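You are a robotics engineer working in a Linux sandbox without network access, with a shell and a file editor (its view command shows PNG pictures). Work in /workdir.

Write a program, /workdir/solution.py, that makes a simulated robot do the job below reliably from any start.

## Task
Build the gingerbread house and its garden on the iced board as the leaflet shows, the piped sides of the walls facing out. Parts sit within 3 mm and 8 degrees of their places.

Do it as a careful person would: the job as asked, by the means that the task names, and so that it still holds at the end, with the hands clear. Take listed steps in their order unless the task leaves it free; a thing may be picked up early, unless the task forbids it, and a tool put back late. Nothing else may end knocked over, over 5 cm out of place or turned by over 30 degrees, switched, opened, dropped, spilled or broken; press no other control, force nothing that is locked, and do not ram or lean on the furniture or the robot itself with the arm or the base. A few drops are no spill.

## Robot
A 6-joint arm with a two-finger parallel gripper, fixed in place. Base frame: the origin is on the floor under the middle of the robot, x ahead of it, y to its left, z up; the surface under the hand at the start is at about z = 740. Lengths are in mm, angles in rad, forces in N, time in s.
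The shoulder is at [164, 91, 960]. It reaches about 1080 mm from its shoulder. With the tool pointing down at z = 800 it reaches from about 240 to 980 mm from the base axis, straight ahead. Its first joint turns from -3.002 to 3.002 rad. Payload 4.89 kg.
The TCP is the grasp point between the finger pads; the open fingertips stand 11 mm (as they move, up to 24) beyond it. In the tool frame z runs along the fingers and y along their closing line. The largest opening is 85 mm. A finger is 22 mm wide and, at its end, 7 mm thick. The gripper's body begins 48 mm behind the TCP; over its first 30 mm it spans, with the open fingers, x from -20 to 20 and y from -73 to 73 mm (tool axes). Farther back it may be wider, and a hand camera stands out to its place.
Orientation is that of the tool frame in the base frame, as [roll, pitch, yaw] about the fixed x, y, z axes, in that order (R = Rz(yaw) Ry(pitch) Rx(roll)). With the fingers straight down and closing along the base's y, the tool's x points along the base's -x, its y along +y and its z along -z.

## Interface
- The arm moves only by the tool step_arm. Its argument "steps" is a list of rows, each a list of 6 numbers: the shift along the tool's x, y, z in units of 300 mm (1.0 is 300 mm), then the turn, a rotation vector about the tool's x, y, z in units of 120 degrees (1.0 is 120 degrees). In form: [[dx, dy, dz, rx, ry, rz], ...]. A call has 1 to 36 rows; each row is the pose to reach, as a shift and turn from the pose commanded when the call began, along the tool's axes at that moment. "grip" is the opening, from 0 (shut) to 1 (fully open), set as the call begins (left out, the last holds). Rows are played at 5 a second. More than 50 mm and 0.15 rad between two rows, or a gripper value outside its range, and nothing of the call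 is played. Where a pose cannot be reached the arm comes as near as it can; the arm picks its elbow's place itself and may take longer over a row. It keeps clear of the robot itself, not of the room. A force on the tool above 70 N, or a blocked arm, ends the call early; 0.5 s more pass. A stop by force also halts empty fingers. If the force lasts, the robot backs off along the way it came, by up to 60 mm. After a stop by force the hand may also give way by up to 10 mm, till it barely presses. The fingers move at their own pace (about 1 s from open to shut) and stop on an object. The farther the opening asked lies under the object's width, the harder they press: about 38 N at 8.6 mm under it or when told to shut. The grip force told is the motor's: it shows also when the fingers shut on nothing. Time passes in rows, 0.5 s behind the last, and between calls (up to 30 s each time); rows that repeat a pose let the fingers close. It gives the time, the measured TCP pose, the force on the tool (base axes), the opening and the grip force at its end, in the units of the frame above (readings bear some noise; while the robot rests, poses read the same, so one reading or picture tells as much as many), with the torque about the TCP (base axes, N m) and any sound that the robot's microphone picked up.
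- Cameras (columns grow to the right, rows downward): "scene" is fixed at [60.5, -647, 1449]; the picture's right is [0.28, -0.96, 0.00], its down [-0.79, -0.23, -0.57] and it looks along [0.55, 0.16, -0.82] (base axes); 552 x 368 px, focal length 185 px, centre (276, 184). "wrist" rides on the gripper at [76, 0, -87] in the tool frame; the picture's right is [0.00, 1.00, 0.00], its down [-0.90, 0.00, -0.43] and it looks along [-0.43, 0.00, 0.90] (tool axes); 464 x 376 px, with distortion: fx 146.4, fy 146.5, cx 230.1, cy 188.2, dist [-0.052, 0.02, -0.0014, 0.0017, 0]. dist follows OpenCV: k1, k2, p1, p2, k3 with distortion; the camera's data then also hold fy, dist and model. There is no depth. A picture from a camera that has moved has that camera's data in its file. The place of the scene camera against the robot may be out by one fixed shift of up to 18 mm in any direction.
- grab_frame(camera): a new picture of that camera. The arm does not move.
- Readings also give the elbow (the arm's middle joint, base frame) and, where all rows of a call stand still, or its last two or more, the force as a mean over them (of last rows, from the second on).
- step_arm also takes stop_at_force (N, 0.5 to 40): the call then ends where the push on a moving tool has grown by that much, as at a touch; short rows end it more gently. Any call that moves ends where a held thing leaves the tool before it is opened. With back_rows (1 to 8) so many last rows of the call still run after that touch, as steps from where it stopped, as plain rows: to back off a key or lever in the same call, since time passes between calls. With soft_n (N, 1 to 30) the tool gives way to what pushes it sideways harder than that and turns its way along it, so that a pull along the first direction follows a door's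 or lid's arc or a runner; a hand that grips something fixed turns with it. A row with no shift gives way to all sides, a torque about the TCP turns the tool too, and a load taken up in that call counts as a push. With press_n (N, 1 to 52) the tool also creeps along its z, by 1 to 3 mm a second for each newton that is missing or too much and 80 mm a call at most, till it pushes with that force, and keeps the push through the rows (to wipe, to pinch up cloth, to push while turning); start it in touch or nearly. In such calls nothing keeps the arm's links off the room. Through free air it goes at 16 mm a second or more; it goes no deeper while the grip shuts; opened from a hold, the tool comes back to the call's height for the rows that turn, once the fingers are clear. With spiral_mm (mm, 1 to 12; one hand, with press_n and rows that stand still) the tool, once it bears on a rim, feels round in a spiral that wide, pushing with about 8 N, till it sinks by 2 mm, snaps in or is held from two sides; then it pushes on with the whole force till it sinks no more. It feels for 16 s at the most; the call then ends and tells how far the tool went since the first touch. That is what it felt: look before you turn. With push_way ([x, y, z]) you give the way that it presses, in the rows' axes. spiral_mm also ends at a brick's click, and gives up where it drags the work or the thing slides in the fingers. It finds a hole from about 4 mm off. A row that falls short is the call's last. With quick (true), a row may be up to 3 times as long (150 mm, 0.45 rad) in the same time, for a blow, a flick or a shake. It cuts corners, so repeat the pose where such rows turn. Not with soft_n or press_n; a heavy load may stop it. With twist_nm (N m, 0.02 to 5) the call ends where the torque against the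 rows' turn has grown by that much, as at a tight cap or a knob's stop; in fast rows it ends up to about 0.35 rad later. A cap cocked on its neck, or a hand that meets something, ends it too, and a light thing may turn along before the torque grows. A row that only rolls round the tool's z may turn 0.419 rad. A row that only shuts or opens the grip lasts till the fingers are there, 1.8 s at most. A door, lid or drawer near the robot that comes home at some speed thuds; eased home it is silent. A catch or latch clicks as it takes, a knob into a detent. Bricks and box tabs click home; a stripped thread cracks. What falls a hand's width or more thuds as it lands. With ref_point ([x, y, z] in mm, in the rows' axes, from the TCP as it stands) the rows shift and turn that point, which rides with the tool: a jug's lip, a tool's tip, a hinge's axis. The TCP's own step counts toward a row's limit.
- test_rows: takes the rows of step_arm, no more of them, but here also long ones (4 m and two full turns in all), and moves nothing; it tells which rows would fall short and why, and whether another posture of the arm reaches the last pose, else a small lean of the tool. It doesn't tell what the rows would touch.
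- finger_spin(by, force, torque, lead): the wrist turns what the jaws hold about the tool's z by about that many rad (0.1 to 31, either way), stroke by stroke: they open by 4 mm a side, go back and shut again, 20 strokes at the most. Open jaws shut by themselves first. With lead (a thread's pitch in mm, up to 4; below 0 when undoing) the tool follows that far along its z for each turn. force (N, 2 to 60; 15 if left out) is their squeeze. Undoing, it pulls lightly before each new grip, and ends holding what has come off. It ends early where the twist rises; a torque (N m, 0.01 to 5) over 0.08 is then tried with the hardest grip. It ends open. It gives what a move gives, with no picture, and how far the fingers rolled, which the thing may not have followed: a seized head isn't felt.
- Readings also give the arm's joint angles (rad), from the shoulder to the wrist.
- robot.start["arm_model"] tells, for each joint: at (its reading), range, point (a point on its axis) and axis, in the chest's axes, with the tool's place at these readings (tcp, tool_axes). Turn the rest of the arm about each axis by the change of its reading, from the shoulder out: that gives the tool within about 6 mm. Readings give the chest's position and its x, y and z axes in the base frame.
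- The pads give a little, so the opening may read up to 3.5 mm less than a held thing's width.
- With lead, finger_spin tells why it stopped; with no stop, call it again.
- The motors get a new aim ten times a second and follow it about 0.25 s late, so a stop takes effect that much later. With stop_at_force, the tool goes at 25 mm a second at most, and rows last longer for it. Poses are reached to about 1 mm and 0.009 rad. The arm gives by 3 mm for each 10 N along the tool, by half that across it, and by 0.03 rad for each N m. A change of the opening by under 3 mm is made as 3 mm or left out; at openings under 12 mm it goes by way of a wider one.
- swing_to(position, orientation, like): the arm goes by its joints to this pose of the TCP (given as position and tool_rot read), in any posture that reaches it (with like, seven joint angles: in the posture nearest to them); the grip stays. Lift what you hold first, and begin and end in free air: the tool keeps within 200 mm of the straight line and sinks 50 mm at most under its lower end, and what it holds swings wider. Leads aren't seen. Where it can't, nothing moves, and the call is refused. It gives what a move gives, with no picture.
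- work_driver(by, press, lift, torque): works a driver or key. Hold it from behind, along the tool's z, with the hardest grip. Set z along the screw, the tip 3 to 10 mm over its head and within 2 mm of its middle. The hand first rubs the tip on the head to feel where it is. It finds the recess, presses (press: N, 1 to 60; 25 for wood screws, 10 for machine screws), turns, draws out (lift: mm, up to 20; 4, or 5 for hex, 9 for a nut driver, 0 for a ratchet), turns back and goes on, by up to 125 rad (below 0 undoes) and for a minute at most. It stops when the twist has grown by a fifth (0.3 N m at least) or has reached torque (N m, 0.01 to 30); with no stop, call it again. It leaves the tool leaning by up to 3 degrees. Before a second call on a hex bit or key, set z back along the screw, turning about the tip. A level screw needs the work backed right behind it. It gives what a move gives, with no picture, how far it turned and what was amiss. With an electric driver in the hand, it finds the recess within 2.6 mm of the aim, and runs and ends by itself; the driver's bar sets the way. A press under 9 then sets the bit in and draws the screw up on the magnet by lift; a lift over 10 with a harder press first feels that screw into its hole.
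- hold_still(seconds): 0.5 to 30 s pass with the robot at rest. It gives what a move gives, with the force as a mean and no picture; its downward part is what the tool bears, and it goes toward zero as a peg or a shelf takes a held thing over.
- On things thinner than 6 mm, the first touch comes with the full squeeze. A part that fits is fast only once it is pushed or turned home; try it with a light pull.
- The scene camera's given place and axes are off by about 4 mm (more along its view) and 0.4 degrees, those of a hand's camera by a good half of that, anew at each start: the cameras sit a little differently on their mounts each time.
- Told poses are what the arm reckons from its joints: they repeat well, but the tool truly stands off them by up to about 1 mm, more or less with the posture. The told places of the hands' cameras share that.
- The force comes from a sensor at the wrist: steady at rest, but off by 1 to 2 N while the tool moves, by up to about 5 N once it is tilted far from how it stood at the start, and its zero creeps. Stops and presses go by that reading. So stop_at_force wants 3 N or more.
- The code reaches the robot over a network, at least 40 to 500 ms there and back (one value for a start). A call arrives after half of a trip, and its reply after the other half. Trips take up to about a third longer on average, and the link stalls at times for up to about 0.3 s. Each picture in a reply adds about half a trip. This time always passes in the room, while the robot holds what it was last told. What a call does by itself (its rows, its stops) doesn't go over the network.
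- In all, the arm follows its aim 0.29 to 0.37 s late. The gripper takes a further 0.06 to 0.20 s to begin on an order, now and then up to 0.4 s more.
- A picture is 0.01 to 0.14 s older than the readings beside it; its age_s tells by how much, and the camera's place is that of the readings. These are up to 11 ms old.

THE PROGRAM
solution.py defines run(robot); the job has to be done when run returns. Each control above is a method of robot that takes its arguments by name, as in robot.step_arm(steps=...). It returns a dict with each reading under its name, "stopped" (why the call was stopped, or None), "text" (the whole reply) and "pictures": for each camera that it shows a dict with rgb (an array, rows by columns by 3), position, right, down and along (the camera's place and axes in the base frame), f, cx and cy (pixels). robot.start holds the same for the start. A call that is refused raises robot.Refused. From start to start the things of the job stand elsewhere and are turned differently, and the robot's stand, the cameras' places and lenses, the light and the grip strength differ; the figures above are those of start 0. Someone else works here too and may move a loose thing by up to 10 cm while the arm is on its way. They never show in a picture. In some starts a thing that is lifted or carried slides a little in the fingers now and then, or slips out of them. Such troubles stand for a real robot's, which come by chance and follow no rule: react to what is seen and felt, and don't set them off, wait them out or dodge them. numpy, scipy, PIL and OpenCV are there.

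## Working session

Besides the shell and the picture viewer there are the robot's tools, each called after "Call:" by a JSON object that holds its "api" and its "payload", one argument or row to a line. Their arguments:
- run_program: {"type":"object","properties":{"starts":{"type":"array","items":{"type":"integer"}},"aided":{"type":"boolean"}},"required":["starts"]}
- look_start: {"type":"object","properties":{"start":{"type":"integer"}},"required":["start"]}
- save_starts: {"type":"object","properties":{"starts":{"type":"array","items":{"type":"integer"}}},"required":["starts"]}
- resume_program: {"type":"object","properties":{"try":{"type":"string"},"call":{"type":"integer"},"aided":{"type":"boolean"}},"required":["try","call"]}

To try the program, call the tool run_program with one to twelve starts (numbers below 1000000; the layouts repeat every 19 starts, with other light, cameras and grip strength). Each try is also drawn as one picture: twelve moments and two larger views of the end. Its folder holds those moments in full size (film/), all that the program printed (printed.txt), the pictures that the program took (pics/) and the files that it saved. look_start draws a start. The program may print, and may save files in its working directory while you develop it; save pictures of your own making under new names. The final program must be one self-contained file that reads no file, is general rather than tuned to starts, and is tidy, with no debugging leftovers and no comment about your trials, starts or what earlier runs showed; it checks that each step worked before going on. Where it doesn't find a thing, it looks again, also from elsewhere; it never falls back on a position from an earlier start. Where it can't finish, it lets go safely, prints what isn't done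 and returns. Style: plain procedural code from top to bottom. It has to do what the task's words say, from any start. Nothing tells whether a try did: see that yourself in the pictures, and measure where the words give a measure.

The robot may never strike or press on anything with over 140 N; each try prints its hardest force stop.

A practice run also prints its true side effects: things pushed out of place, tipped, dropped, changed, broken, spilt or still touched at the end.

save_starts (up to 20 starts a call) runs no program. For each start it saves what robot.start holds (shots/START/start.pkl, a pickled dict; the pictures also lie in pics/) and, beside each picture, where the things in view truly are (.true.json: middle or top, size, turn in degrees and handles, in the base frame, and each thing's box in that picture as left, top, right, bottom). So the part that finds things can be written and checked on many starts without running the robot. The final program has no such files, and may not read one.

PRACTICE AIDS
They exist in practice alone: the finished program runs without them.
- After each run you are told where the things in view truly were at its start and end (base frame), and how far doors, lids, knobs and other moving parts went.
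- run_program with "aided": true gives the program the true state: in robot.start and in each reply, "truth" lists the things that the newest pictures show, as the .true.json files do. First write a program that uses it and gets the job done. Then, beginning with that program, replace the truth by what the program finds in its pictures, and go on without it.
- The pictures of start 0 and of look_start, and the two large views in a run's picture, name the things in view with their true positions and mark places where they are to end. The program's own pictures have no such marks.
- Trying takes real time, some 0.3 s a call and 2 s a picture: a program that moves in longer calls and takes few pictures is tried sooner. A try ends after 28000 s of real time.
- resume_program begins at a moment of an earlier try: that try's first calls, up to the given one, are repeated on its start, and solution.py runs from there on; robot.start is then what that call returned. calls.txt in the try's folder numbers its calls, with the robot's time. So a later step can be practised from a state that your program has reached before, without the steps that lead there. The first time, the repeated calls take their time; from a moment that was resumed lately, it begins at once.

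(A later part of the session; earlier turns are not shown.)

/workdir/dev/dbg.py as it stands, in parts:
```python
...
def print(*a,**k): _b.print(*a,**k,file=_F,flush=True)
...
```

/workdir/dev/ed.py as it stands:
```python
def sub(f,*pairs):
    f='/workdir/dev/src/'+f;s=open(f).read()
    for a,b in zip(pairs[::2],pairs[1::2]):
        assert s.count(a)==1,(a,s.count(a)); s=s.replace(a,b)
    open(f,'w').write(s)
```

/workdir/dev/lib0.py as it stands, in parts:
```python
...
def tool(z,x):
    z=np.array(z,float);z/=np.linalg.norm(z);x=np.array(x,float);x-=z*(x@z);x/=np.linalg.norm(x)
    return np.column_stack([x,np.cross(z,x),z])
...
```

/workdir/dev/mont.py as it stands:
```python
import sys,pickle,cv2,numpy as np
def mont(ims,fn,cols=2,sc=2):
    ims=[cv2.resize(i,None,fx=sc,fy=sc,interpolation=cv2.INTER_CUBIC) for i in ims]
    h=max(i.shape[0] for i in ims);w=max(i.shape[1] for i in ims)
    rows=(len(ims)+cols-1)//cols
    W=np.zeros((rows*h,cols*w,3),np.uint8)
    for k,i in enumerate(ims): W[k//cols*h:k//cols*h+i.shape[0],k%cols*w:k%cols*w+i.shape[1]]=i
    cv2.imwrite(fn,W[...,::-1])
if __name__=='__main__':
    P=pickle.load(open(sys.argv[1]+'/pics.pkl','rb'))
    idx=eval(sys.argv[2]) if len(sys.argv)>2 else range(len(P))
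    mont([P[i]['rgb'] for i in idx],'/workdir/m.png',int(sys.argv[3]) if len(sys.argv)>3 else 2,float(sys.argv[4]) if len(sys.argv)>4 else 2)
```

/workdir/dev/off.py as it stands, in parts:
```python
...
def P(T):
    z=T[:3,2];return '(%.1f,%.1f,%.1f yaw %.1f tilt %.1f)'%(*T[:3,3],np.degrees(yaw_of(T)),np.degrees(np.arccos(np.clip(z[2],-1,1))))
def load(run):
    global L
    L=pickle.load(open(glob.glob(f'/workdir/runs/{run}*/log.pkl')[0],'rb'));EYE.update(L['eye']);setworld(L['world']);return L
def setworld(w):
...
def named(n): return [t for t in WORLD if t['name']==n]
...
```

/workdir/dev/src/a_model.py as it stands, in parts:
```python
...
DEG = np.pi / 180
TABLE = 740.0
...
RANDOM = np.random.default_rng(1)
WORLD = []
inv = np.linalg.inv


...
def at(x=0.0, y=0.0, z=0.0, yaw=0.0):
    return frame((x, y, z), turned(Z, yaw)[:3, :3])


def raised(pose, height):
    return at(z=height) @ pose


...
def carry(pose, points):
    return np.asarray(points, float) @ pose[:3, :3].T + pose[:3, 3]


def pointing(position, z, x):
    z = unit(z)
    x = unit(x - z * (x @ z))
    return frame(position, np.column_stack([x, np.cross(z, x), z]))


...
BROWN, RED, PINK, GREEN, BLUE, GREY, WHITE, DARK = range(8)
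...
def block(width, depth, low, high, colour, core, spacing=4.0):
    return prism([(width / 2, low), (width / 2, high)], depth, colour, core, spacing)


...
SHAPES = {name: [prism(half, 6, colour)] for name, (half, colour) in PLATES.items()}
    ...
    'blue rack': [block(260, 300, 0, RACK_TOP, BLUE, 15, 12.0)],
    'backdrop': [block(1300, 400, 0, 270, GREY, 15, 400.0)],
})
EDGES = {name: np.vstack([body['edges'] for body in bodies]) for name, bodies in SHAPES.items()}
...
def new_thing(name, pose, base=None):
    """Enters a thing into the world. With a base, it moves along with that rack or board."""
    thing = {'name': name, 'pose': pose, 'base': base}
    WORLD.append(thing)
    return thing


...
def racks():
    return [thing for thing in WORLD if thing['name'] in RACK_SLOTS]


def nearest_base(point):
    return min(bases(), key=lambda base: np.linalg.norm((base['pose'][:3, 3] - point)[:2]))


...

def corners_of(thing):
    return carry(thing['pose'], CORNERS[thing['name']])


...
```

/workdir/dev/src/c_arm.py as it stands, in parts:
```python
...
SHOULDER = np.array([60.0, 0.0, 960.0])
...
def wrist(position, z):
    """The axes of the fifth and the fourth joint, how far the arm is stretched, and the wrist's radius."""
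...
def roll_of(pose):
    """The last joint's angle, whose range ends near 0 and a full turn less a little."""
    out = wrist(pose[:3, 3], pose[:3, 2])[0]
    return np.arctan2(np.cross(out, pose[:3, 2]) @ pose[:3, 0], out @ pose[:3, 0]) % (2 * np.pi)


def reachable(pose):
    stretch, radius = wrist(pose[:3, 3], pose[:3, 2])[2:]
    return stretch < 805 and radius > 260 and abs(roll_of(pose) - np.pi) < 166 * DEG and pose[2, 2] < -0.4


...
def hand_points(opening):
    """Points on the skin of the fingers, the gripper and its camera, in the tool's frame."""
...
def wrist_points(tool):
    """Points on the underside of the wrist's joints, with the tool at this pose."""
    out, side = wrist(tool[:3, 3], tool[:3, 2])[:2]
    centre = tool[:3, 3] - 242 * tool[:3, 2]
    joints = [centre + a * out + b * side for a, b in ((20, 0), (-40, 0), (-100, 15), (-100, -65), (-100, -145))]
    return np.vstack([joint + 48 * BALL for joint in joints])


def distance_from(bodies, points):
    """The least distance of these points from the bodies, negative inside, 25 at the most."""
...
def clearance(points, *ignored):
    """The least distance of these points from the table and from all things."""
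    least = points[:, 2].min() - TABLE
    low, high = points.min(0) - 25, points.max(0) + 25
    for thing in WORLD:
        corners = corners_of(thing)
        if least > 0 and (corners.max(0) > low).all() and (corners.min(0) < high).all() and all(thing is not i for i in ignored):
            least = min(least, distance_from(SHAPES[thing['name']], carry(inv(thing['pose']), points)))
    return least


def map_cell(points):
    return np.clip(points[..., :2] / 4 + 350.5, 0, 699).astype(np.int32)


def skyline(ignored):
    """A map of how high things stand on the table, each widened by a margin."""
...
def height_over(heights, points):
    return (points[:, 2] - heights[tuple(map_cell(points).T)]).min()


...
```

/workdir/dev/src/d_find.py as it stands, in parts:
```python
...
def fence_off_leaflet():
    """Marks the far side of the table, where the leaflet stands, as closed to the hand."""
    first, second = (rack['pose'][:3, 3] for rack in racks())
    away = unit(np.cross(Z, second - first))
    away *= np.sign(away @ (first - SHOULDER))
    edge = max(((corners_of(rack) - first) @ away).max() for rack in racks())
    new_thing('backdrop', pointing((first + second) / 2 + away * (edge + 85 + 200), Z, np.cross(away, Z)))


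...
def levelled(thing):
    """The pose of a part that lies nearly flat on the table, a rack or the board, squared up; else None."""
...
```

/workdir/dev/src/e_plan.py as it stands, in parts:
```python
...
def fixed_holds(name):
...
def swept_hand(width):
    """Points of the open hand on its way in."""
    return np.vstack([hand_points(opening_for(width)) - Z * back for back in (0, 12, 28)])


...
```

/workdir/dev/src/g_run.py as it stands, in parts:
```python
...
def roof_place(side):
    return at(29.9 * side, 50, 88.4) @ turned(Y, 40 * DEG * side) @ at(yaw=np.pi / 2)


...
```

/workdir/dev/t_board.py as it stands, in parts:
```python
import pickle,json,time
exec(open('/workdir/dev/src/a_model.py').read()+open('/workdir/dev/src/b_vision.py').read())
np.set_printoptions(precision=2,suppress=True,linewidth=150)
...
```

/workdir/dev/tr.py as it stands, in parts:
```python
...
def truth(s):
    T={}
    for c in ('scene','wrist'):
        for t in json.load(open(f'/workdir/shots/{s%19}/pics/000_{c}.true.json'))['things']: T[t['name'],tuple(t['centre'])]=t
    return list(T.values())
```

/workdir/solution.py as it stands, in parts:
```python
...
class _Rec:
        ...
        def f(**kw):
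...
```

```bash
cd /workdir && cat dev/src/f_do.py dev/src/g_run.py
```

```text
# ---------------------------------------------------------------- taking and setting down

def squeeze(robot, plan):
    """Closes the fingers, only lightly unless the hold is firm. Tells whether they have the part."""
    width = plan['width']
    if plan['firm']:
        set_fingers(robot, 0)
        return width - 4 < ARM['opening'] < width + 1.5
    for under in (2, 3, 4, 5):
        set_fingers(robot, width - under)
        if ARM['squeeze'] > 3:
            return ARM['opening'] < width + 3
        set_fingers(robot, width + 3)
    return False


def let_go(robot, width):
    ARM['held'] = None
    set_fingers(robot, opening_for(width))
    move(robot, ARM['aim'] @ at(z=-40), step=15, rest=0)


def take(robot, thing, plan):
    """Grips a part and lifts it free. Tells whether that worked."""
    tool = plan['tool']
    travel(robot, tool @ at(z=-40), opening_for(plan['width']))
    if coverage(thing, [snap(robot)]) < 0.35:
        return False
    move(robot, tool, step=5, rest=2, free=True, stop_at_force=5)
    if np.linalg.norm(difference(tool, ARM['pose'])[:3]) > 2 or not squeeze(robot, plan):
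        let_go(robot, plan['width'])
        return False
    ARM['grip'] = inv(tool @ nudges(difference(tool, ARM['pose']) * (1, 0, 1, 0, 1, 0))[0]) @ thing['pose']
    ARM['held'], thing['base'] = thing, None
    move(robot, raised(tool, 16), step=8, rest=0)
    return True


def correct_grip(plan, view):
    """Measures in a picture how far a part that is held by its edges has swung between the fingers."""
    thing, pinch = ARM['held'], plan['pinch']
    swings = np.array([thing['pose'] @ pinch @ turned(Y, angle * DEG) @ inv(pinch) for angle in range(-70, 71, 2)])
    scores = likeness(EDGES[thing['name']], [view], swings, 3) - abs(np.arange(-70, 71, 2)) / 700
    thing['pose'] = swings[scores.argmax()]
    if refine(thing, [view], np.array([1, 0.3, 1, 0.02, 0.06, 0.02]), pivot=pinch) > 0.3:
        ARM['grip'] = inv(ARM['pose']) @ thing['pose']


def bear_down(robot, tool, height, plan):
    """Lowers the held part toward a height over its goal until it bears on something. Gives the height reached."""
    move(robot, raised(tool, height), step=3 if plan['firm'] else 1.5, rest=2, stop_at_force=4)
    return ARM['pose'][2, 3] - tool[2, 3]


def sink(robot, tool, plan):
    """Lowers the held part toward its goal for as long as it yields. Gives the height over the goal."""
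    height, before = bear_down(robot, tool, -1, plan), np.inf
    while 1.5 < height < before - 1:
        height, before = bear_down(robot, tool, -1, plan), height
    return height


def slide_in_fingers(robot, tool, height, plan):
    """How far the held part has slid down, felt by touching the top beside its slot. Ends over the slot."""
    beside = at(*nearest_base(tool[:3, 3])['pose'][:3, :3] @ (3.5, 3.5, 0)) @ tool
    move(robot, raised(tool, height + 13), raised(beside, height + 13), step=8)
    rim = bear_down(robot, beside, height - 3, plan)
    move(robot, raised(beside, rim + 8), raised(tool, rim + 8), rest=2, free=True)
    return rim - SLOT_DEPTH


def spiral(robot, tool, height):
    """Feels round under a light push for the slot. Gives the tool's goal, moved to where the slot was found, or None."""
    down = ARM['aim'][:3, :3].T @ -Z
    take_reading(robot.step_arm(steps=[[0] * 6] * 5, press_n=6, spiral_mm=4, push_way=down.tolist()))
    reset_aim()
    check_hold()
    if ARM['pose'][2, 3] - tool[2, 3] > height - 2:
        return None
    corners = carry(ARM['grip'], CORNERS[ARM['held']['name']])
    foot = corners[corners @ down > (corners @ down).max() - 3].mean(0)
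    return at(*(carry(ARM['pose'], foot) - carry(tool, foot))[:2]) @ tool


def peck(robot, tool, height, plan, count):
    """Tries spots ever farther round for the slot. Gives the tool's goal, moved to where the slot was found, or None."""
    for k in range(1, count + 1):
        tried = at(*(0.3 + 0.55 * np.sqrt(k)) * heading(2.4 * k)) @ tool
        move(robot, raised(ARM['aim'], 3), raised(tried, height + 3), rest=0)
        if bear_down(robot, tried, height - 3.5, plan) < height - 2.2:
            return tried
    return None


def seat(robot, tool, gates, plan):
    """Lowers the held part to its goal. Tells whether it got in far enough to be let go.

    Gates are the heights over the goal at which the part has to find into a slot.
    """
    height = sink(robot, tool, plan)
    if gates == [SLOT_DEPTH] and SLOT_DEPTH - 1.5 < height < SLOT_DEPTH + 4:
        tool = raised(tool, slide_in_fingers(robot, tool, height, plan))
        height = sink(robot, tool, plan)
    for _ in gates:
        if height < gates[-1] - 1.5:
            break
        engaged = height < gates[0] - 1.5
        if plan['width'] == 6:
            tool = spiral(robot, tool, height)
        else:
            tool = peck(robot, tool, height, plan, 8 if engaged else 26)
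        if tool is None:
            return engaged
        height = sink(robot, tool, plan)
    return True


def gates_at(name, pose):
    """The gates of a place that is at most in a slot of a rack or the board."""
    corners = carry(pose, CORNERS[name])
    return [SLOT_DEPTH] if (corners[:, 2] - support_heights(corners)).min() < -6 else []


def set_down(robot, goal, gates, plan):
    """Carries the held part to a pose and lowers it there. Tells whether it may be let go."""
    thing, base = ARM['held'], nearest_base(goal[:3, 3])
    place, hover = inv(base['pose']) @ goal, max(gates, default=8) + 14
    tool = goal @ inv(ARM['grip'])
    for _ in range(3):
        travel(robot, raised(tool, hover))
        view, thing['pose'], before = snap(robot), ARM['pose'] @ ARM['grip'], tool
        if plan['rough'] and thing['name'] != 'lollipop':
            correct_grip(plan, view)
        if not fit_base(base, [view], 0.5):
            search_base(base, [view], base['pose'][:3, 3], 140)
        tool = base['pose'] @ place @ inv(ARM['grip'])
        if np.linalg.norm(difference(before, tool) * (1, 1, 1, 60, 60, 60)) < 2.5:
            break
        if strain(tool, plan['width'], thing, skyline(thing)) == np.inf:
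            return False
    move(robot, raised(tool, hover - 2), free=True)
    seated = seat(robot, tool, gates, plan)
    thing['pose'] = base['pose'] @ place
    if not seated:
        move(robot, raised(tool, hover), step=8)
    return seated


def transfer(robot, thing, plan, gates):
    """Takes a part and sets it down as planned, or else puts it back. Tells whether it is at the plan's goal."""
    origin = thing['pose']
    if not take(robot, thing, plan):
        return False
    arrived = set_down(robot, plan['goal'], gates, plan)
    if not arrived and not set_down(robot, origin, gates_at(thing['name'], origin), plan):
        put_down_here(robot)
    let_go(robot, plan['width'])
    return arrived


def put_down_here(robot):
    """Lowers the held part until it bears on whatever is under it."""
    lowest = carry(ARM['pose'] @ ARM['grip'], CORNERS[ARM['held']['name']])[:, 2].min()
    move(robot, raised(ARM['aim'], TABLE - lowest), step=3, stop_at_force=4)
    ARM['held']['pose'] = ARM['pose'] @ ARM['grip']


def seek_dropped(robot):
    """Looks for the part that has just left the fingers. Gives it, or None."""
    thing, ARM['held'] = ARM['held'], None
    spot = carry(ARM['pose'] @ ARM['grip'], centroid(thing['name']))
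    forget(thing)
    move(robot, overhead(ARM['aim'], ARM['aim'][2, 3] + 40), step=20, grip=0.5)
    return seek(robot, thing['name'], spot)


# ---------------------------------------------------------------- the job

def roof_place(side):
    return at(29.9 * side, 50, 88.4) @ turned(Y, 40 * DEG * side) @ at(yaw=np.pi / 2)


# The leaflet's steps: the part, its place on the board, and the heights over that place at which
# it has to find into a slot.
LEAFLET = [
    ('wall', at(38, 50, 10, 90 * DEG), [10]),
    ('wall', at(-38, 50, 10, -90 * DEG), [10]),
    ('window gable', at(0, 90, 20, 180 * DEG), [56, 28]),
    ('doorway gable', at(0, 10, 20), [56, 28]),
    ('door', at(19, -14, 10, 90 * DEG), [10]),
    ('roof', roof_place(1), []),
    ('roof', roof_place(-1), []),
    ('ridge', at(0, 50, 92.5, 90 * DEG), [17.5, 7]),
    ('chimney', at(0, 50, 132), [15, 10, 5]),
    ('forked tree', at(110, 60, 10), [10]),
    ('forked tree', at(-110, 60, 10), [10]),
    ('pointed tree', at(110, 60, 20, 90 * DEG), [60, 30]),
    ('pointed tree', at(-110, 60, 20, 90 * DEG), [60, 30]),
    ('snowman', at(112, -30, 10), [10]),
    ('man', at(62, -45, 10), [10]),
    ('man', at(-75, -45, 10), [10]),
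    ('lollipop', at(26, -100, 51), [10]),
    ('lollipop', at(-26, -100, 51), [10]),
    ('fence', at(95, -100, 10), [10]),
    ('fence', at(-95, -100, 10), [10]),
]
# For the steps that build on others: those others.
RESTS_ON = {2: (0, 1), 3: (0, 1), 5: (2, 3), 6: (2, 3), 7: (5, 6), 8: (7,), 11: (9,), 12: (10,)}


def survey(robot):
    """Finds the board, the racks and the loose parts. Gives the board."""
    board, views = find_board(robot)
    for name in RACK_SLOTS:
        find_rack(robot, name, board, views)
    fence_off_leaflet()
    for name, count in (('roof', 2), ('lollipop', 2), ('chimney', 1)):
        find_loose(robot, name, count, views)
    return board


def is_at(thing, goal):
    distance, angle = pose_gap(thing['name'], thing['pose'], goal)
    return distance < 3 and angle < 8 * DEG


def build(robot, board, name, place, gates, spares):
    """Does one step of the leaflet with one of the spare parts. Gives that part once it is seen in its place, else None."""
    spot = carry(board['pose'], place[:3, 3])
    if spares:
        thing = locate(robot, min(spares, key=lambda spare: np.linalg.norm(spare['pose'][:3, 3] - spot)))
    else:
        thing = seek(robot, name, spot)
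    misses = 0
    for _ in range(14):
        if thing is None or misses > 4:
            break
        if is_at(thing, board['pose'] @ place):
            thing['base'] = board
            return thing
        goals = [(0, board['pose'] @ place @ turn) for turn in symmetries(name)]
        direct = (name not in PLATES or any(thing['base'] is rack for rack in racks())) and choose_hold(thing, thing['pose'], goals, False, misses)
        plan = direct or choose_detour(thing, goals, misses)
        try:
            if plan and transfer(robot, thing, plan, gates if direct else gates_at(name, plan['goal'])):
                thing['base'] = board if direct else None
            else:
                misses += 1 if plan else 3
            thing = locate(robot, thing)
        except Dropped:
            thing = seek_dropped(robot)
    return None


def disturbed(robot, board, done):
    """Looks over the board. Gives the steps whose parts do not seem to be in their places any more."""
    views = [view for y in (-70, 50) for view in look_twice(robot, carry(board['pose'], (0, y, 0)), TABLE + 290, yaw_of(board['pose']) + np.pi / 2)]
    fit_base(board, views, 2)
    amiss = []
    for step, thing in done.items():
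        refine(thing, views, FREE * (1, 1, 1, 0.3, 0.3, 0.3))
        if coverage(thing, views) < 0.5 or not is_at(thing, board['pose'] @ LEAFLET[step][1]):
            amiss.append(step)
    return amiss


def build_all(robot, done):
    """Follows the leaflet, and goes through it again for what could not be done or has been disturbed."""
    board = survey(robot)
    for _ in range(3):
        for step, (name, place, gates) in enumerate(LEAFLET):
            if step not in done and all(other in done for other in RESTS_ON.get(step, ())):
                spares = [thing for thing in WORLD if thing['name'] == name and all(thing is not used for used in done.values())]
                thing = build(robot, board, name, place, gates, spares)
                if thing:
                    done[step] = thing
        for step in disturbed(robot, board, done):
            del done[step]
        if len(done) == len(LEAFLET):
            return


def stop_safely(robot):
    """Sets down what is held, and lifts the hand clear."""
    try:
        if ARM['held']:
            put_down_here(robot)
    except Dropped:
        pass
    if ARM['held']:
        let_go(robot, ARM['opening'])
    move(robot, overhead(ARM['aim'], TABLE + 250))


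def run(robot):
    WORLD.clear()
    take_reading(robot.start)
    reset_aim()
    done = {}
    try:
        build_all(robot, done)
    except (Failed, robot.Refused) as trouble:
        print('Stopped:', trouble)
    stop_safely(robot)
    left = [name for step, (name, _, _) in enumerate(LEAFLET) if step not in done]
    print('Not in place: ' + ', '.join(left) if left else 'The house and its garden are built.')
```

```bash
cd /workdir && cat dev/dbg.py dev/off.py dev/t_plan.py dev/ed.py dev/tr.py
```

```text
# ======== development wrapper
import pickle as _pk, time as _tm, traceback as _tb, builtins as _b
_LOG={'calls':[],'fits':[],'plans':[],'marks':[]}
_EV=[]
np.set_printoptions(precision=2,suppress=True,linewidth=170)
_F=open('log.txt','w')
def print(*a,**k): _b.print(*a,**k,file=_F,flush=True)
def _p(T):
    z=T[:3,2];return '(%.1f,%.1f,%.1f yaw %.1f tilt %.1f)'%(*T[:3,3],np.degrees(yaw_of(T)),np.degrees(np.arccos(np.clip(z[2],-1,1))))
def _w(): return [(t['name'],t['pose'],t['base'] and t['base']['name']) for t in WORLD]
def _n(): return _LOG.get('n',0)
class _Rec:
    def __init__(s,r): s.r=r;s.start=r.start;s.Refused=r.Refused;s.n=0
    def __getattr__(s,k):
        def f(**kw):
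            r=getattr(s.r,k)(**kw);s.n+=1
            q={a:b for a,b in r.items() if a!='pictures'}
            if r.get('pictures'):
                q['pictures']={c:{**p,'rgb':cv2.imencode('.png',p['rgb'])[1]} for c,p in r['pictures'].items()}
                for p in r['pictures'].values(): p['n']=s.n
            _LOG['calls'].append((k,kw,q,ARM.get('aim'),_w() if r.get('pictures') else None));_LOG['n']=s.n
            h=[l for l in r['text'].split('\n') if 'heard' in l]
            if h or (r.get('stopped') and 'changed by as much' not in r['stopped']): print('  !',s.n,(r['stopped'] or '')[:70],h)
            return r
        return f
_mv=make_view
def make_view(p):
    v=_mv(p);v['n']=p.get('n',0);return v
_rf=refine
def refine(thing,views,sigma,edges=None,*a,**k):
    p0=thing['pose'];r=_rf(thing,views,sigma,edges,*a,**k);d=difference(p0,thing['pose'])
    print('     fit',thing['name'],[v['n'] for v in views],'share %.2f'%r,'d',np.r_[d[:3],np.degrees(d[3:])].round(1),_p(thing['pose']))
    _LOG['fits'].append(dict(name=thing['name'],views=[v['n'] for v in views],before=p0,pose=thing['pose'],share=r,eye=dict(EYE),world=_w()))
    return r
def _wrap(name,after,before=None):
    f=globals()[name]
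    def g(*a,**k):
        if before: before(*a)
        t=_tm.process_time();r=f(*a,**k);s=after(r,*a)
        if s: print('  %s@%d:'%(name,_n()),s,'cpu %.0f'%(_tm.process_time()-t) if _tm.process_time()-t>4 else '')
        return r
    globals()[name]=g
def _ev(s): _EV.append(s);return s
def _pl(r,thing): 
    _LOG['plans'].append(dict(name=thing['name'],pose=thing['pose'],plan=r,world=_w(),n=_n()))
    return 'cost %.1f w %.0f tool %s -> %s goal %s'%(r['cost'],r['width'],_p(r['tool']),_p(r['goal']@r['hand']),_p(r['goal']))
_wrap('coverage',lambda r,t,v:'%s %.2f'%(t['name'],r))
_wrap('piping',lambda r,t,v,s:'%d %.3f'%(s,r))
_wrap('sightings',lambda r,n,v,*a:'%s %s'%(n,[_p(p) for p in r[:4]]))
_wrap('examine',lambda r,ro,n,g:'%s %s %s'%(n,r and _p(r['pose']),r and r['base'] and r['base']['name']))
_wrap('seek',lambda r,ro,n,s:_ev('seek-'+n[:4]+('' if r else '-NONE')))
_wrap('confirm',lambda r,ro,t:None if r else _ev('unconf-'+t['name'][:4]))
_wrap('choose_detour',lambda r,t,*a:_ev('det-'+t['name'][:4]) if r else (_LOG['plans'].append(dict(name=t['name'],pose=t['pose'],plan=None,world=_w(),n=_n())),_ev('NOPLAN-'+t['name'][:4]))[1])
_wrap('transfer',lambda r,*a:None,lambda ro,t,p,g:print('  plan@%d'%_n(),_pl(p,t),g))
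_wrap('take',lambda r,ro,t,p:'opening %.1f force %.1f'%(ARM['opening'],ARM['squeeze']) if r else _ev('miss-'+t['name'][:4]))
_wrap('sink',lambda r,ro,t,p:'%.1f xy %s'%(r,(ARM['pose'][:2,3]-t[:2,3]).round(1)))
_wrap('slide_in_fingers',lambda r,*a:'%.1f'%r)
_wrap('spiral',lambda r,*a:'ok' if r is not None else _ev('nospiral-'+ARM['held']['name'][:4]))
_wrap('peck',lambda r,ro,t,*a:'ok %s'%(r[:2,3]-t[:2,3]) if r is not None else _ev('nopeck-'+ARM['held']['name'][:4]))
_wrap('seek_dropped',lambda r,*a:None,lambda ro:print('  ',_ev('DROP-'+ARM['held']['name'][:4]),_p(ARM['pose'])))
_wrap('search_base',lambda r,b,*a:(_ev('rebase') if len(WORLD)>21 else '')+' %s %s'%(b['name'],r))
_wrap('disturbed',lambda r,*a:_ev('amiss%s'%r) if r else 'none')
_wrap('build',lambda r,ro,b,n,p,*a:'done %s'%np.round(np.array(pose_gap(n,r['pose'],b['pose']@p))*(1,57.3),1) if r else _ev('FAIL-'+n[:4]),lambda ro,b,n,*a:print('=====',n,_n()))
_run=run
def run(robot):
    t0=_tm.time();rec=_Rec(robot)
    _LOG['start']=robot.start
    try: _run(rec)
    except Exception: print(_tb.format_exc());_ev('EXCEPTION')
    _LOG['world']=_w();_LOG['eye']=EYE
    _pk.dump(_LOG,open('log.pkl','wb'))
    print('EVENTS',' '.join(_EV))
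    _b.print(' '.join(_EV)[-300:],'|',open('log.txt').read().split('\n')[-3][:100])
    _b.print('calls',rec.n,'real %.0f'%(_tm.time()-t0),'cpu %.0f'%_tm.process_time())
import glob,pickle,sys,os,json,time
sys.path.insert(0,'/workdir/dev')
from mont import mont
exec(''.join(open(f).read() for f in sorted(glob.glob('/workdir/dev/src/[a-z]_*.py'))))
np.set_printoptions(precision=2,suppress=True,linewidth=170)
def P(T):
    z=T[:3,2];return '(%.1f,%.1f,%.1f yaw %.1f tilt %.1f)'%(*T[:3,3],np.degrees(yaw_of(T)),np.degrees(np.arccos(np.clip(z[2],-1,1))))
def load(run):
    global L
    L=pickle.load(open(glob.glob(f'/workdir/runs/{run}*/log.pkl')[0],'rb'));EYE.update(L['eye']);setworld(L['world']);return L
def setworld(w):
    WORLD[:]=[]
    for e in w: new_thing(e[0],e[1])
    for t,e in zip(WORLD,w):
        if len(e)>2: t['base']=e[2] and named(e[2])[0]; continue
        for b in bases():
            q=carry(inv(b['pose']),t['pose'][:3,3])
            if t['name'] in PLATES and abs(q[0])<150 and abs(q[1])<140 and q[2]<25: t['base']=b
    if len(racks())==2 and not named('backdrop'): fence_off_leaflet()
def at_pic(n): setworld(L['calls'][n-1][4])
def pics(): return [i+1 for i,c in enumerate(L['calls']) if c[2].get('pictures')]
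def pic(n):
    p=dict(list(L['calls'][n-1][2]['pictures'].values())[0]);p['rgb']=cv2.imdecode(p['rgb'],1);return p
def V(n):
    v=make_view(pic(n));v['n']=n;return v
def named(n): return [t for t in WORLD if t['name']==n]
def draw(v,things=None,sc=2,around=None,size=120,gain=1.0):
    im=cv2.resize(np.clip(v['rgb']*gain,0,255).astype(np.uint8),None,fx=sc,fy=sc,interpolation=cv2.INTER_CUBIC)
    D=render(v,WORLD)[0]
    for t in (WORLD if things is None else things):
        e=np.vstack([EDGES[t['name']],SLOT_EDGES[t['name']]]) if t['name'] in SLOTS else EDGES[t['name']]
        u,n,l,d=(a[0] for a in outline(e,v,t['pose'][None]))
        k=(l>0)&(D[index(v,u+2*n)]>d-6)
        for q in (u[k]+.5)*sc-.5:
            if abs(q).max()<1e4: cv2.circle(im,tuple(np.round(q*16).astype(int)),8 if sc<4 else 14,(0,255,255),-1,cv2.LINE_AA,4)
    if around is not None:
        c=(project(v,np.array(around,float))+.5)*sc;im=cv2.getRectSubPix(im,(int(size*sc),int(size*sc)),tuple(map(float,np.round(c)+.5)))
    cv2.putText(im,str(v.get('n','')),(3,14),0,.5,(255,255,0),1)
    return im
def show(ims,cols=2,fn='m.png'): mont(ims,'/workdir/'+fn,cols,1)
def classes(v):
    col=np.array([[140,70,20],[255,0,0],[255,100,200],[0,200,0],[0,100,255],[150,150,150]])
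    return np.clip(np.einsum('khw,kc->hwc',v['maps'][:6],col),0,255).astype(np.uint8)
def orth(v,T,z,w,h,res=.5,grid=10):
    x,y=np.meshgrid(np.arange(-w/2,w/2,res)+res/2,np.arange(h/2,-h/2,-res)-res/2)
    m=project(v,carry(T,np.stack([x,y,x*0+z],-1))).astype(np.float32)
    im=np.clip(cv2.remap(v['rgb'],m,None,cv2.INTER_CUBIC),0,255).astype(np.uint8)
    if grid:
        for gx in np.arange(-w/2,w/2,grid):
            for gy in np.arange(-h/2,h/2,grid):
                i,j=int(round((h/2-gy)/res)),int(round((gx+w/2)/res));im[i-1:i+1,j-1:j+1]=(255,255,0) if gx%50==0 or gy%50==0 else (0,255,255)
    return im
exec(open('dev/off.py').read())
for r in sys.argv[1:]:
    load(r); f=[f for f in L['fits'] if f['name']=='wall'][0]; setworld(f['world']); board=named('board')[0]; print('##',r)
    for t in named('lollipop'):
        c,a=t['pose'][:3,3],t['pose'][:3,2]
        if a[2]<.95:
            t['pose']=pointing(c,a,np.cross(Z,a)); l=levelled(t)
            if l is not None: t['pose']=l
    used=[]
    for name,place,gates in LEAFLET:
        sp=[t for t in named(name) if not any(t is u for u in used)]
        if not sp: continue
        thing=min(sp,key=lambda s:np.linalg.norm(s['pose'][:3,3]-carry(board['pose'],place[:3,3]))); used.append(thing)
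        goals=[(0,board['pose']@place@t) for t in symmetries(name)]
        for k in range(3):
            t0=time.time(); d=choose_hold(thing,thing['pose'],goals,False); p=d or choose_detour(thing,goals,0)
            if name not in PLATES or r==sys.argv[1] or not d:
                print(name,'%.1fs'%(time.time()-t0),'tilt %.0f'%np.degrees(np.arccos(thing['pose'][2,2])),'direct' if d else 'DETOUR',p and 'cost %.1f w %d tips %s appr %s lean %.0f->%.0f'%(p['cost'],p['width'],carry(p['hand'],(0,0,tip_length(p['width']))).round(1),p['hand'][:3,2].round(2),np.degrees(np.arccos(-p['tool'][2,2])),np.degrees(np.arccos(-(p['goal']@p['hand'])[2,2]))))
            if not p: break
            thing['pose']=p['goal']
            if d: break
            if name=='lollipop': c,a=thing['pose'][:3,3],thing['pose'][:3,2]; thing['pose']=pointing(c,a,np.cross(Z,a))
        thing['pose']=goals[0][1]
def sub(f,*pairs):
    f='/workdir/dev/src/'+f;s=open(f).read()
    for a,b in zip(pairs[::2],pairs[1::2]):
        assert s.count(a)==1,(a,s.count(a)); s=s.replace(a,b)
    open(f,'w').write(s)
import json,sys
def truth(s):
    T={}
    for c in ('scene','wrist'):
        for t in json.load(open(f'/workdir/shots/{s%19}/pics/000_{c}.true.json'))['things']: T[t['name'],tuple(t['centre'])]=t
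    return list(T.values())
```

```bash
cd /workdir && python - <<'E'
import sys;sys.path.insert(0,'dev')
from tr import truth
import collections
print(collections.Counter(t['name'] for s in range(19) for t in truth(s)))
print(truth(0)[0])
E
ls shots/0 shots/0/pics; ls runs/019_start190
```

```text
Counter({'biscuit wall': 38, 'roof biscuit': 38, 'forked tree half': 22, 'iced board': 19, 'biscuit door': 19, 'ridge biscuit': 19, 'biscuit chimney': 19, 'iced snowman': 19, 'doorway gable': 19, 'pointed tree half': 19, 'gingerbread man': 19, 'biscuit fence': 19, 'window gable': 19, 'pink lollipop': 16})
{'name': 'iced board', 'centre': [433.0, -540.0, 750.0], 'size': [320.0, 260.0, 20.0], 'yaw': -135.0, 'tilt': 0, 'foot_top_z': [740.0, 760.0], 'box': [47, -20, 227, 188]}
shots/0:
pics
start.pkl

shots/0/pics:
000_scene.json
000_scene.png
000_scene.true.json
000_wrist.json
000_wrist.png
000_wrist.true.json
calls.txt
film
film.png
log.pkl
log.txt
pics
printed.txt
solution.py
```

View /workdir/start0/pics/000_scene.png

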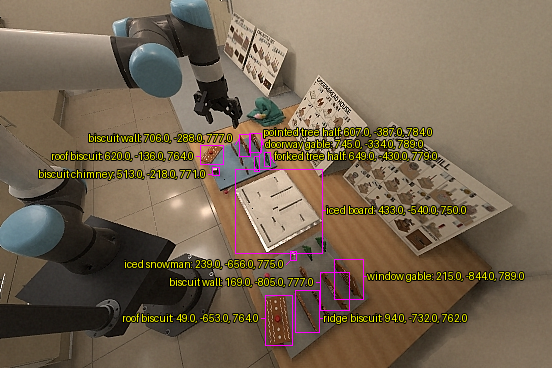

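```bash
cd /workdir && cat > /tmp/e1.py <<'E'
exec(open('dev/ed.py').read())
sub('a_model.py',"""    'backdrop': [block(1300, 400, 0, 270, GREY, 15, 400.0)],
""","",
"""WORLD = []
""","""WORLD = []
ROOM = {'away': X, 'leaflet': 5000.0}
""",
"""def corners_of(thing):""","""def ground(points):
    \"\"\"Heights of the table under points, or of the leaflet that leans back from it.\"\"\"
    return TABLE + np.clip(2 * (points @ ROOM['away'] - ROOM['leaflet']), 0, 290)


def corners_of(thing):""")
sub('c_arm.py',"least = points[:, 2].min() - TABLE","least = (points[:, 2] - ground(points)).min()",
"return (points[:, 2] - heights[tuple(map_cell(points).T)]).min()","return (points[:, 2] - np.maximum(heights[tuple(map_cell(points).T)], ground(points))).min()")
sub('d_find.py','''    """Marks the far side of the table, where the leaflet stands, as closed to the hand."""''','''    """Closes the far side of the table to the hand: the leaflet may begin right behind the farthest thing."""''',
"""    away *= np.sign(away @ (first - SHOULDER))
    edge = max(((corners_of(rack) - first) @ away).max() for rack in racks())
    new_thing('backdrop', pointing((first + second) / 2 + away * (edge + 85 + 200), Z, np.cross(away, Z)))
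""","""    ROOM['away'] = away * np.sign(away @ (first - SHOULDER))
    ROOM['leaflet'] = max((corners_of(thing) @ ROOM['away']).max() for thing in WORLD) + 35
""")
sub('g_run.py',"""        goals = [(0, board""","""        fence_off_leaflet()
        goals = [(0, board""")
E
python /tmp/e1.py && sed -i "s/ and not named('backdrop'): fence/: fence/" dev/off.py && time python dev/t_plan.py 019_start190 019_start191 019_start192 019_start193 019_start194 019_start195 019_start196 019_start197 019_start199 019_start200 019_start201 019_start203
```

```text
## 019_start190
wall 0.2s tilt 0 direct cost 1.7 w 6 tips [ 0.  0. 31.] appr [ 0.  0. -1.] lean 0->0
wall 0.0s tilt 0 direct cost 1.7 w 6 tips [ 0.  0. 31.] appr [ 0.  0. -1.] lean 0->0
window gable 0.2s tilt 0 direct cost 2.0 w 6 tips [ 0.  0. 55.] appr [ 0.  0. -1.] lean 0->0
doorway gable 0.1s tilt 0 direct cost 1.8 w 6 tips [ 0.  0. 55.] appr [ 0.  0. -1.] lean 0->0
door 0.6s tilt 0 direct cost 4.0 w 6 tips [ 6.   0.  26.7] appr [ 0.  0. -1.] lean 0->0
roof 0.1s tilt 0 direct cost 7.6 w 66 tips [0.  0.  1.2] appr [ 0.  0. -1.] lean 0->40
roof 0.1s tilt 0 direct cost 7.6 w 66 tips [0.  0.  1.2] appr [ 0.  0. -1.] lean 0->40
ridge 0.9s tilt 0 direct cost 5.4 w 6 tips [ 0.   0.  23.5] appr [ 0.  0. -1.] lean 0->0
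chimney 0.1s tilt 0 direct cost 1.1 w 22 tips [0. 0. 0.] appr [ 0.  0. -1.] lean 0->0
forked tree 0.2s tilt 0 direct cost 1.8 w 6 tips [ 0.  0. 35.] appr [ 0.  0. -1.] lean 0->0
forked tree 0.0s tilt 0 direct cost 1.8 w 6 tips [ 0.  0. 35.] appr [ 0.  0. -1.] lean 0->0
pointed tree 0.8s tilt 0 direct cost 5.6 w 6 tips [ 0.   0.  62.5] appr [ 0.  0. -1.] lean 0->0
pointed tree 0.6s tilt 0 direct cost 5.6 w 6 tips [ 0.   0.  62.5] appr [ 0.  0. -1.] lean 0->0
snowman 0.1s tilt 0 direct cost 1.8 w 6 tips [ 0.  0. 28.] appr [ 0.  0. -1.] lean 0->0
man 0.2s tilt 0 direct cost 2.0 w 6 tips [ 0.   0.  38.3] appr [ 0.  0. -1.] lean 0->0
man 0.0s tilt 0 direct cost 1.8 w 6 tips [ 0.   0.  32.3] appr [ 0.  0. -1.] lean 0->0
lollipop 0.5s tilt 80 direct cost 15.0 w 18 tips [-2.   4.  -6.7] appr [-0.2  -0.51 -0.84] lean 50->33
lollipop 0.4s tilt 1 direct cost 3.1 w 18 tips [ -0.1   0.1 -12. ] appr [-0.01  0.01 -1.  ] lean 0->1
fence 0.2s tilt 0 direct cost 3.1 w 6 tips [ 0.  0. 15.] appr [ 0.  0. -1.] lean 0->0
fence 0.1s tilt 0 direct cost 3.1 w 6 tips [ 0.  0. 15.] appr [ 0.  0. -1.] lean 0->0
## 019_start191
roof 0.1s tilt 0 direct cost 7.6 w 66 tips [0.  0.  1.2] appr [ 0.  0. -1.] lean 0->40
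roof 0.0s tilt 0 direct cost 7.6 w 66 tips [0.  0.  1.2] appr [ 0.  0. -1.] lean 0->40
chimney 0.1s tilt 0 direct cost 1.1 w 22 tips [0. 0. 0.] appr [ 0.  0. -1.] lean 0->0
lollipop 0.5s tilt 80 direct cost 12.4 w 18 tips [-0.  -0.3 -7.4] appr [-0.   -0.77 -0.64] lean 30->50
lollipop 0.4s tilt 80 direct cost 18.9 w 18 tips [-5.3  3.7 -4.8] appr [-0.54 -0.54 -0.64] lean 50->50
## 019_start192
roof 0.1s tilt 0 direct cost 7.6 w 66 tips [0.  0.  1.2] appr [ 0.  0. -1.] lean 0->40
roof 0.1s tilt nan direct cost 7.6 w 66 tips [0.  0.  1.2] appr [ 0.  0. -1.] lean nan->40
chimney 0.1s tilt 0 direct cost 1.1 w 22 tips [0. 0. 0.] appr [ 0.  0. -1.] lean 0->0
lollipop 0.3s tilt 0 direct cost 3.1 w 18 tips [  0.    0.1 -12. ] appr [ 0.    0.01 -1.  ] lean 0->0
lollipop 0.4s tilt 80 direct cost 12.5 w 18 tips [ 0.  -0.3 -7.4] appr [ 0.   -0.77 -0.64] lean 30->50
## 019_start193
roof 0.1s tilt 0 direct cost 7.6 w 66 tips [0.  0.  1.2] appr [ 0.  0. -1.] lean 0->40
lollipop 0.4s tilt 1 direct cost 3.1 w 18 tips [ -0.2   0.1 -12. ] appr [-0.02  0.01 -1.  ] lean 0->1
lollipop 2.2s tilt 153 DETOUR None
## 019_start194
roof 0.1s tilt 0 direct cost 7.6 w 66 tips [0.  0.  1.2] appr [ 0.  0. -1.] lean 0->40
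roof 0.1s tilt 0 direct cost 7.7 w 66 tips [0.  0.  1.2] appr [ 0.  0. -1.] lean 0->40
chimney 0.0s tilt 0 direct cost 1.1 w 22 tips [0. 0. 0.] appr [ 0.  0. -1.] lean 0->0
lollipop 0.4s tilt 80 direct cost 12.4 w 18 tips [-0.  -0.3 -7.4] appr [-0.   -0.77 -0.64] lean 30->50
lollipop 0.3s tilt 1 direct cost 3.1 w 18 tips [ -0.1   0.1 -12. ] appr [-0.01  0.01 -1.  ] lean 0->1
## 019_start195
roof 0.1s tilt 0 direct cost 7.5 w 66 tips [0.  0.  1.2] appr [ 0.  0. -1.] lean 0->40
roof 0.1s tilt 0 direct cost 7.7 w 66 tips [0.  0.  1.2] appr [ 0.  0. -1.] lean 0->40
chimney 0.0s tilt nan direct cost 1.1 w 22 tips [0. 0. 0.] appr [ 0.  0. -1.] lean nan->0
lollipop 0.4s tilt 80 direct cost 12.4 w 18 tips [ 0.  -0.3 -7.4] appr [ 0.   -0.77 -0.64] lean 30->50
lollipop 1.9s tilt 80 DETOUR None
## 019_start196
roof 0.1s tilt 0 direct cost 7.6 w 66 tips [0.  0.  1.2] appr [ 0.  0. -1.] lean 0->40
roof 0.1s tilt 0 direct cost 7.6 w 66 tips [0.  0.  1.2] appr [ 0.  0. -1.] lean 0->40
chimney 1.0s tilt 90 DETOUR cost 3.7 w 20 tips [4. 0. 4.] appr [ 1.  0. -0.] lean 0->0
chimney 0.1s tilt 90 direct cost 9.0 w 20 tips [-0.4  0.   4.4] appr [ 0.71  0.   -0.71] lean 45->45
lollipop 0.4s tilt 80 direct cost 12.4 w 18 tips [ 0.  -0.3 -7.4] appr [ 0.   -0.77 -0.64] lean 30->50
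lollipop 2.3s tilt 80 DETOUR None
## 019_start197
roof 0.2s tilt 19 direct cost 13.2 w 66 tips [0.  0.  2.6] appr [ 0.  0. -1.] lean 19->40
roof 0.1s tilt 0 direct cost 7.6 w 66 tips [0.  0.  1.2] appr [ 0.  0. -1.] lean 0->40
chimney 0.0s tilt 0 direct cost 1.0 w 22 tips [0. 0. 0.] appr [ 0.  0. -1.] lean 0->0
lollipop 0.2s tilt 1 direct cost 3.1 w 18 tips [ -0.   -0.2 -12. ] appr [-0.   -0.02 -1.  ] lean 0->1
lollipop 0.4s tilt 80 direct cost 14.1 w 18 tips [-1.9 -0.4 -7.2] appr [-0.13 -0.77 -0.62] lean 30->51
## 019_start199
roof 15.1s tilt 12 DETOUR cost 9.2 w 66 tips [-6.8  0.   9.9] appr [-0.79  0.   -0.62] lean 45->38
roof 13.7s tilt 90 DETOUR cost 7.9 w 66 tips [-6.8  0.   9.9] appr [-0.79  0.   -0.62] lean 38->38
roof 13.6s tilt 90 DETOUR cost 7.9 w 66 tips [-6.8  0.   9.9] appr [-0.79  0.   -0.62] lean 38->38
roof 0.1s tilt 0 direct cost 7.6 w 66 tips [0.  0.  1.2] appr [ 0.  0. -1.] lean 0->40
chimney 0.0s tilt 0 direct cost 1.1 w 22 tips [0. 0. 0.] appr [ 0.  0. -1.] lean 0->0
lollipop 4.8s tilt 125 DETOUR cost 12.8 w 18 tips [0.  0.7 8. ] appr [ 0.   -0.82  0.57] lean nan->45
lollipop 0.4s tilt 80 direct cost 12.5 w 18 tips [-0.  -0.3 -7.4] appr [-0.   -0.77 -0.64] lean 30->50
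lollipop 0.4s tilt 1 direct cost 3.1 w 18 tips [  0.   -0.2 -12. ] appr [ 0.   -0.02 -1.  ] lean 0->1
## 019_start200
roof 0.1s tilt 0 direct cost 7.6 w 66 tips [0.  0.  1.2] appr [ 0.  0. -1.] lean 0->40
roof 32.3s tilt 0 DETOUR cost 12.7 w 66 tips [7.8 0.  9. ] appr [ 0.71  0.   -0.71] lean 45->45
roof 18.0s tilt 90 DETOUR cost 7.9 w 66 tips [6.8 0.  9.9] appr [ 0.79  0.   -0.62] lean 38->38
roof 16.8s tilt 90 DETOUR cost 7.9 w 66 tips [6.8 0.  9.9] appr [ 0.79  0.   -0.62] lean 38->38
chimney 0.0s tilt 0 direct cost 1.1 w 22 tips [0. 0. 0.] appr [ 0.  0. -1.] lean 0->0
lollipop 0.3s tilt 80 direct cost 12.4 w 18 tips [-0.  -0.3 -7.4] appr [-0.   -0.77 -0.64] lean 30->50
lollipop 2.2s tilt 80 DETOUR None
## 019_start201
roof 0.1s tilt 0 direct cost 7.5 w 66 tips [0.  0.  1.2] appr [ 0.  0. -1.] lean 0->40
roof 0.1s tilt 0 direct cost 7.7 w 66 tips [0.  0.  1.2] appr [ 0.  0. -1.] lean 0->40
chimney 0.0s tilt 0 direct cost 1.1 w 22 tips [0. 0. 0.] appr [ 0.  0. -1.] lean 0->0
lollipop 0.4s tilt 80 direct cost 12.4 w 18 tips [ 0.  -0.3 -7.4] appr [ 0.   -0.77 -0.64] lean 30->50
lollipop 2.3s tilt 80 DETOUR None
## 019_start203
roof 0.1s tilt 0 direct cost 7.6 w 66 tips [0.  0.  1.2] appr [ 0.  0. -1.] lean 0->40
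roof 0.1s tilt 0 direct cost 7.6 w 66 tips [0.  0.  1.2] appr [ 0.  0. -1.] lean 0->40
chimney 1.4s tilt 90 DETOUR cost 3.0 w 22 tips [ 0. -4.  4.] appr [ 0. -1. -0.] lean 0->0
chimney 0.1s tilt 90 direct cost 7.3 w 22 tips [0.  0.4 4.3] appr [ 0.   -0.82 -0.57] lean 35->55
lollipop 0.5s tilt 80 direct cost 12.4 w 18 tips [ 0.  -0.3 -7.4] appr [ 0.   -0.77 -0.64] lean 30->50
lollipop 5.4s tilt 107 DETOUR cost 14.3 w 18 tips [ 3.5 -2.   7. ] appr [-0.   -0.96  0.3 ] lean 0->31
lollipop 0.3s tilt 80 direct cost 12.5 w 18 tips [ 0.  -0.3 -7.4] appr [ 0.   -0.77 -0.64] lean 30->50/workdir/dev/t_plan.py:18: RuntimeWarning: invalid value encountered in arccos
  print(name,'%.1fs'%(time.time()-t0),'tilt %.0f'%np.degrees(np.arccos(thing['pose'][2,2])),'direct' if d else 'DETOUR',p and 'cost %.1f w %d tips %s appr %s lean %.0f->%.0f'%(p['cost'],p['width'],carry(p['hand'],(0,0,tip_length(p['width']))).round(1),p['hand'][:3,2].round(2),np.degrees(np.arccos(-p['tool'][2,2])),np.degrees(np.arccos(-(p['goal']@p['hand'])[2,2]))))

real	3m2.973s
user	3m2.514s
sys	0m0.957s
```

```bash
cd /workdir && cat >> dev/off.py <<'E'
def why(tool,width,thing):
    h=skyline(thing); pts=carry(tool,np.vstack([swept_hand(width),hand_points(width)]))
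    near=sorted((round(distance_from(SHAPES[o['name']],carry(inv(o['pose']),pts)),1),o['name']) for o in WORLD if o is not thing)[:2]
    return dict(reach=[reachable(p) for p in (tool,raised(tool,25),tool@at(z=-40))],stretch=np.round(wrist(tool[:3,3],tool[:3,2])[2:]),roll=round(roll_of(tool)/DEG),wrist=round(height_over(h,wrist_points(tool))),ground=round((pts[:,2]-ground(pts)).min(),1),near=near)
def start_world(r):
    load(r); f=[f for f in L['fits'] if f['name']=='wall'][0]; setworld(f['world'])
    for t in named('lollipop'):
        c,a=t['pose'][:3,3],t['pose'][:3,2]
        if a[2]<.95:
            t['pose']=pointing(c,a,np.cross(Z,a)); l=levelled(t)
            if l is not None: t['pose']=l
    return named('board')[0]
E
python - <<'E'
exec(open('dev/off.py').read())
for r in ('019_start199','019_start200'):
    b=start_world(r); t=named('roof')[0]
    o=min([o for o in fixed_holds('roof') if not o['rough']],key=lambda o:o['cost']+(o['hand'][2,2]>0)*9)
    print(r,P(b['pose']),'leaflet behind board centre',ROOM['leaflet']-ROOM['away']@b['pose'][:3,3],ROOM['away'])
    for s in (1,-1):
        for k in (0,1): print(s,why(b['pose']@roof_place(s)@at(yaw=k*np.pi)@o['hand'],66,t))
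for r in (190,191,193,195,196,199,200,201,203):
    b=start_world('019_start%d'%r)
    for t in named('lollipop'):
        nb=nearest_base(t['pose'][:3,3]); q=inv(nb['pose'])@t['pose']
        if q[2,2]<.9: print(r,nb['name'],'ball',q[:3,3].round(1),'tip',carry(q,-41*Z).round(1),sorted((round(distance_from(SHAPES[o['name']],carry(inv(o['pose']),t['pose'][None,:3,3])),1),o['name']) for o in WORLD if o is not t)[:2])
E
```

```text
019_start199 (598.9,-532.1,740.0 yaw -49.9 tilt 0.0) leaflet behind board centre 205.89091087517033 [ 0.71 -0.71 -0.  ]
1 {'reach': [np.False_, np.False_, np.False_], 'stretch': array([883., 959.]), 'roll': 271, 'wrist': 150, 'ground': np.float64(62.8), 'near': [(25.0, 'blue rack'), (25.0, 'board')]}
1 {'reach': [np.False_, np.False_, np.False_], 'stretch': array([883., 959.]), 'roll': 91, 'wrist': 150, 'ground': np.float64(62.8), 'near': [(25.0, 'blue rack'), (25.0, 'board')]}
-1 {'reach': [np.True_, np.True_, np.True_], 'stretch': array([477., 569.]), 'roll': 271, 'wrist': 157, 'ground': np.float64(62.8), 'near': [(25.0, 'blue rack'), (25.0, 'board')]}
-1 {'reach': [np.True_, np.True_, np.True_], 'stretch': array([477., 569.]), 'roll': 91, 'wrist': 157, 'ground': np.float64(62.8), 'near': [(25.0, 'blue rack'), (25.0, 'board')]}
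019_start200 (618.1,-500.3,740.0 yaw 128.4 tilt 0.0) leaflet behind board centre 209.5115148527177 [ 0.71 -0.7  -0.  ]
1 {'reach': [np.True_, np.True_, np.True_], 'stretch': array([453., 547.]), 'roll': 95, 'wrist': 157, 'ground': np.float64(62.8), 'near': [(25.0, 'blue rack'), (25.0, 'board')]}
1 {'reach': [np.True_, np.True_, np.True_], 'stretch': array([453., 547.]), 'roll': 275, 'wrist': 157, 'ground': np.float64(62.8), 'near': [(25.0, 'blue rack'), (25.0, 'board')]}
-1 {'reach': [np.False_, np.False_, np.False_], 'stretch': array([863., 939.]), 'roll': 93, 'wrist': 180, 'ground': np.float64(62.8), 'near': [(25.0, 'blue rack'), (25.0, 'board')]}
-1 {'reach': [np.False_, np.False_, np.False_], 'stretch': array([863., 939.]), 'roll': 273, 'wrist': 180, 'ground': np.float64(62.8), 'near': [(25.0, 'blue rack'), (25.0, 'board')]}
190 blue rack ball [ 152.3 -127.5    8.9] tip [134.2 -91.4   2. ] [(np.float64(22.2), 'blue rack'), (25.0, 'board')]
191 blue rack ball [ 125.  -161.9    8.9] tip [ 154.4 -134.2    2. ] [(np.float64(11.9), 'blue rack'), (25.0, 'board')]
191 grey rack ball [-178.8 -147.7    8.9] tip [-193.1 -109.9    2. ] [(25.0, 'blue rack'), (25.0, 'board')]
193 blue rack ball [ 160.  -117.5    8.4] tip [ 142.4 -123.6   44.9] [(np.float64(23.4), 'board'), (25.0, 'blue rack')]
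195 blue rack ball [ 88.9 162.1   8.9] tip [ 49.2 154.4   2. ] [(np.float64(12.1), 'blue rack'), (25.0, 'board')]
195 board ball [ -33.4 -262.8    8.9] tip [   7.  -263.5    2. ] [(25.0, 'blue rack'), (25.0, 'board')]
196 blue rack ball [  57.6 -160.9    9. ] tip [  17.9 -153.3    2. ] [(np.float64(10.9), 'blue rack'), (25.0, 'board')]
196 board ball [ 125.3 -175.     9. ] tip [ 162.9 -189.7    2. ] [(25.0, 'blue rack'), (25.0, 'board')]
199 grey rack ball [-141.8 -109.4    9.7] tip [-108.7 -102.8   33.1] [(np.float64(11.8), 'grey rack'), (25.0, 'blue rack')]
200 blue rack ball [ 113.2 -159.2    9. ] tip [ 151.2 -145.3    2. ] [(np.float64(9.2), 'blue rack'), (25.0, 'board')]
200 board ball [225.8  60.9   9. ] tip [206.1  25.6   2. ] [(25.0, 'blue rack'), (25.0, 'board')]
201 blue rack ball [ 101.4 -166.4    8.9] tip [  61.2 -161.6    2. ] [(np.float64(16.4), 'blue rack'), (25.0, 'board')]
201 board ball [  72.8 -217.9    8.9] tip [  36.6 -199.9    2. ] [(25.0, 'blue rack'), (25.0, 'board')]
203 board ball [  88.3 -174.7    8.9] tip [ 123.8 -194.1    2. ] [(25.0, 'blue rack'), (25.0, 'board')]
203 blue rack ball [-144.8  -48.3    9.5] tip [-121.1  -79.5   21.6] [(np.float64(14.8), 'blue rack'), (25.0, 'board')]
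```

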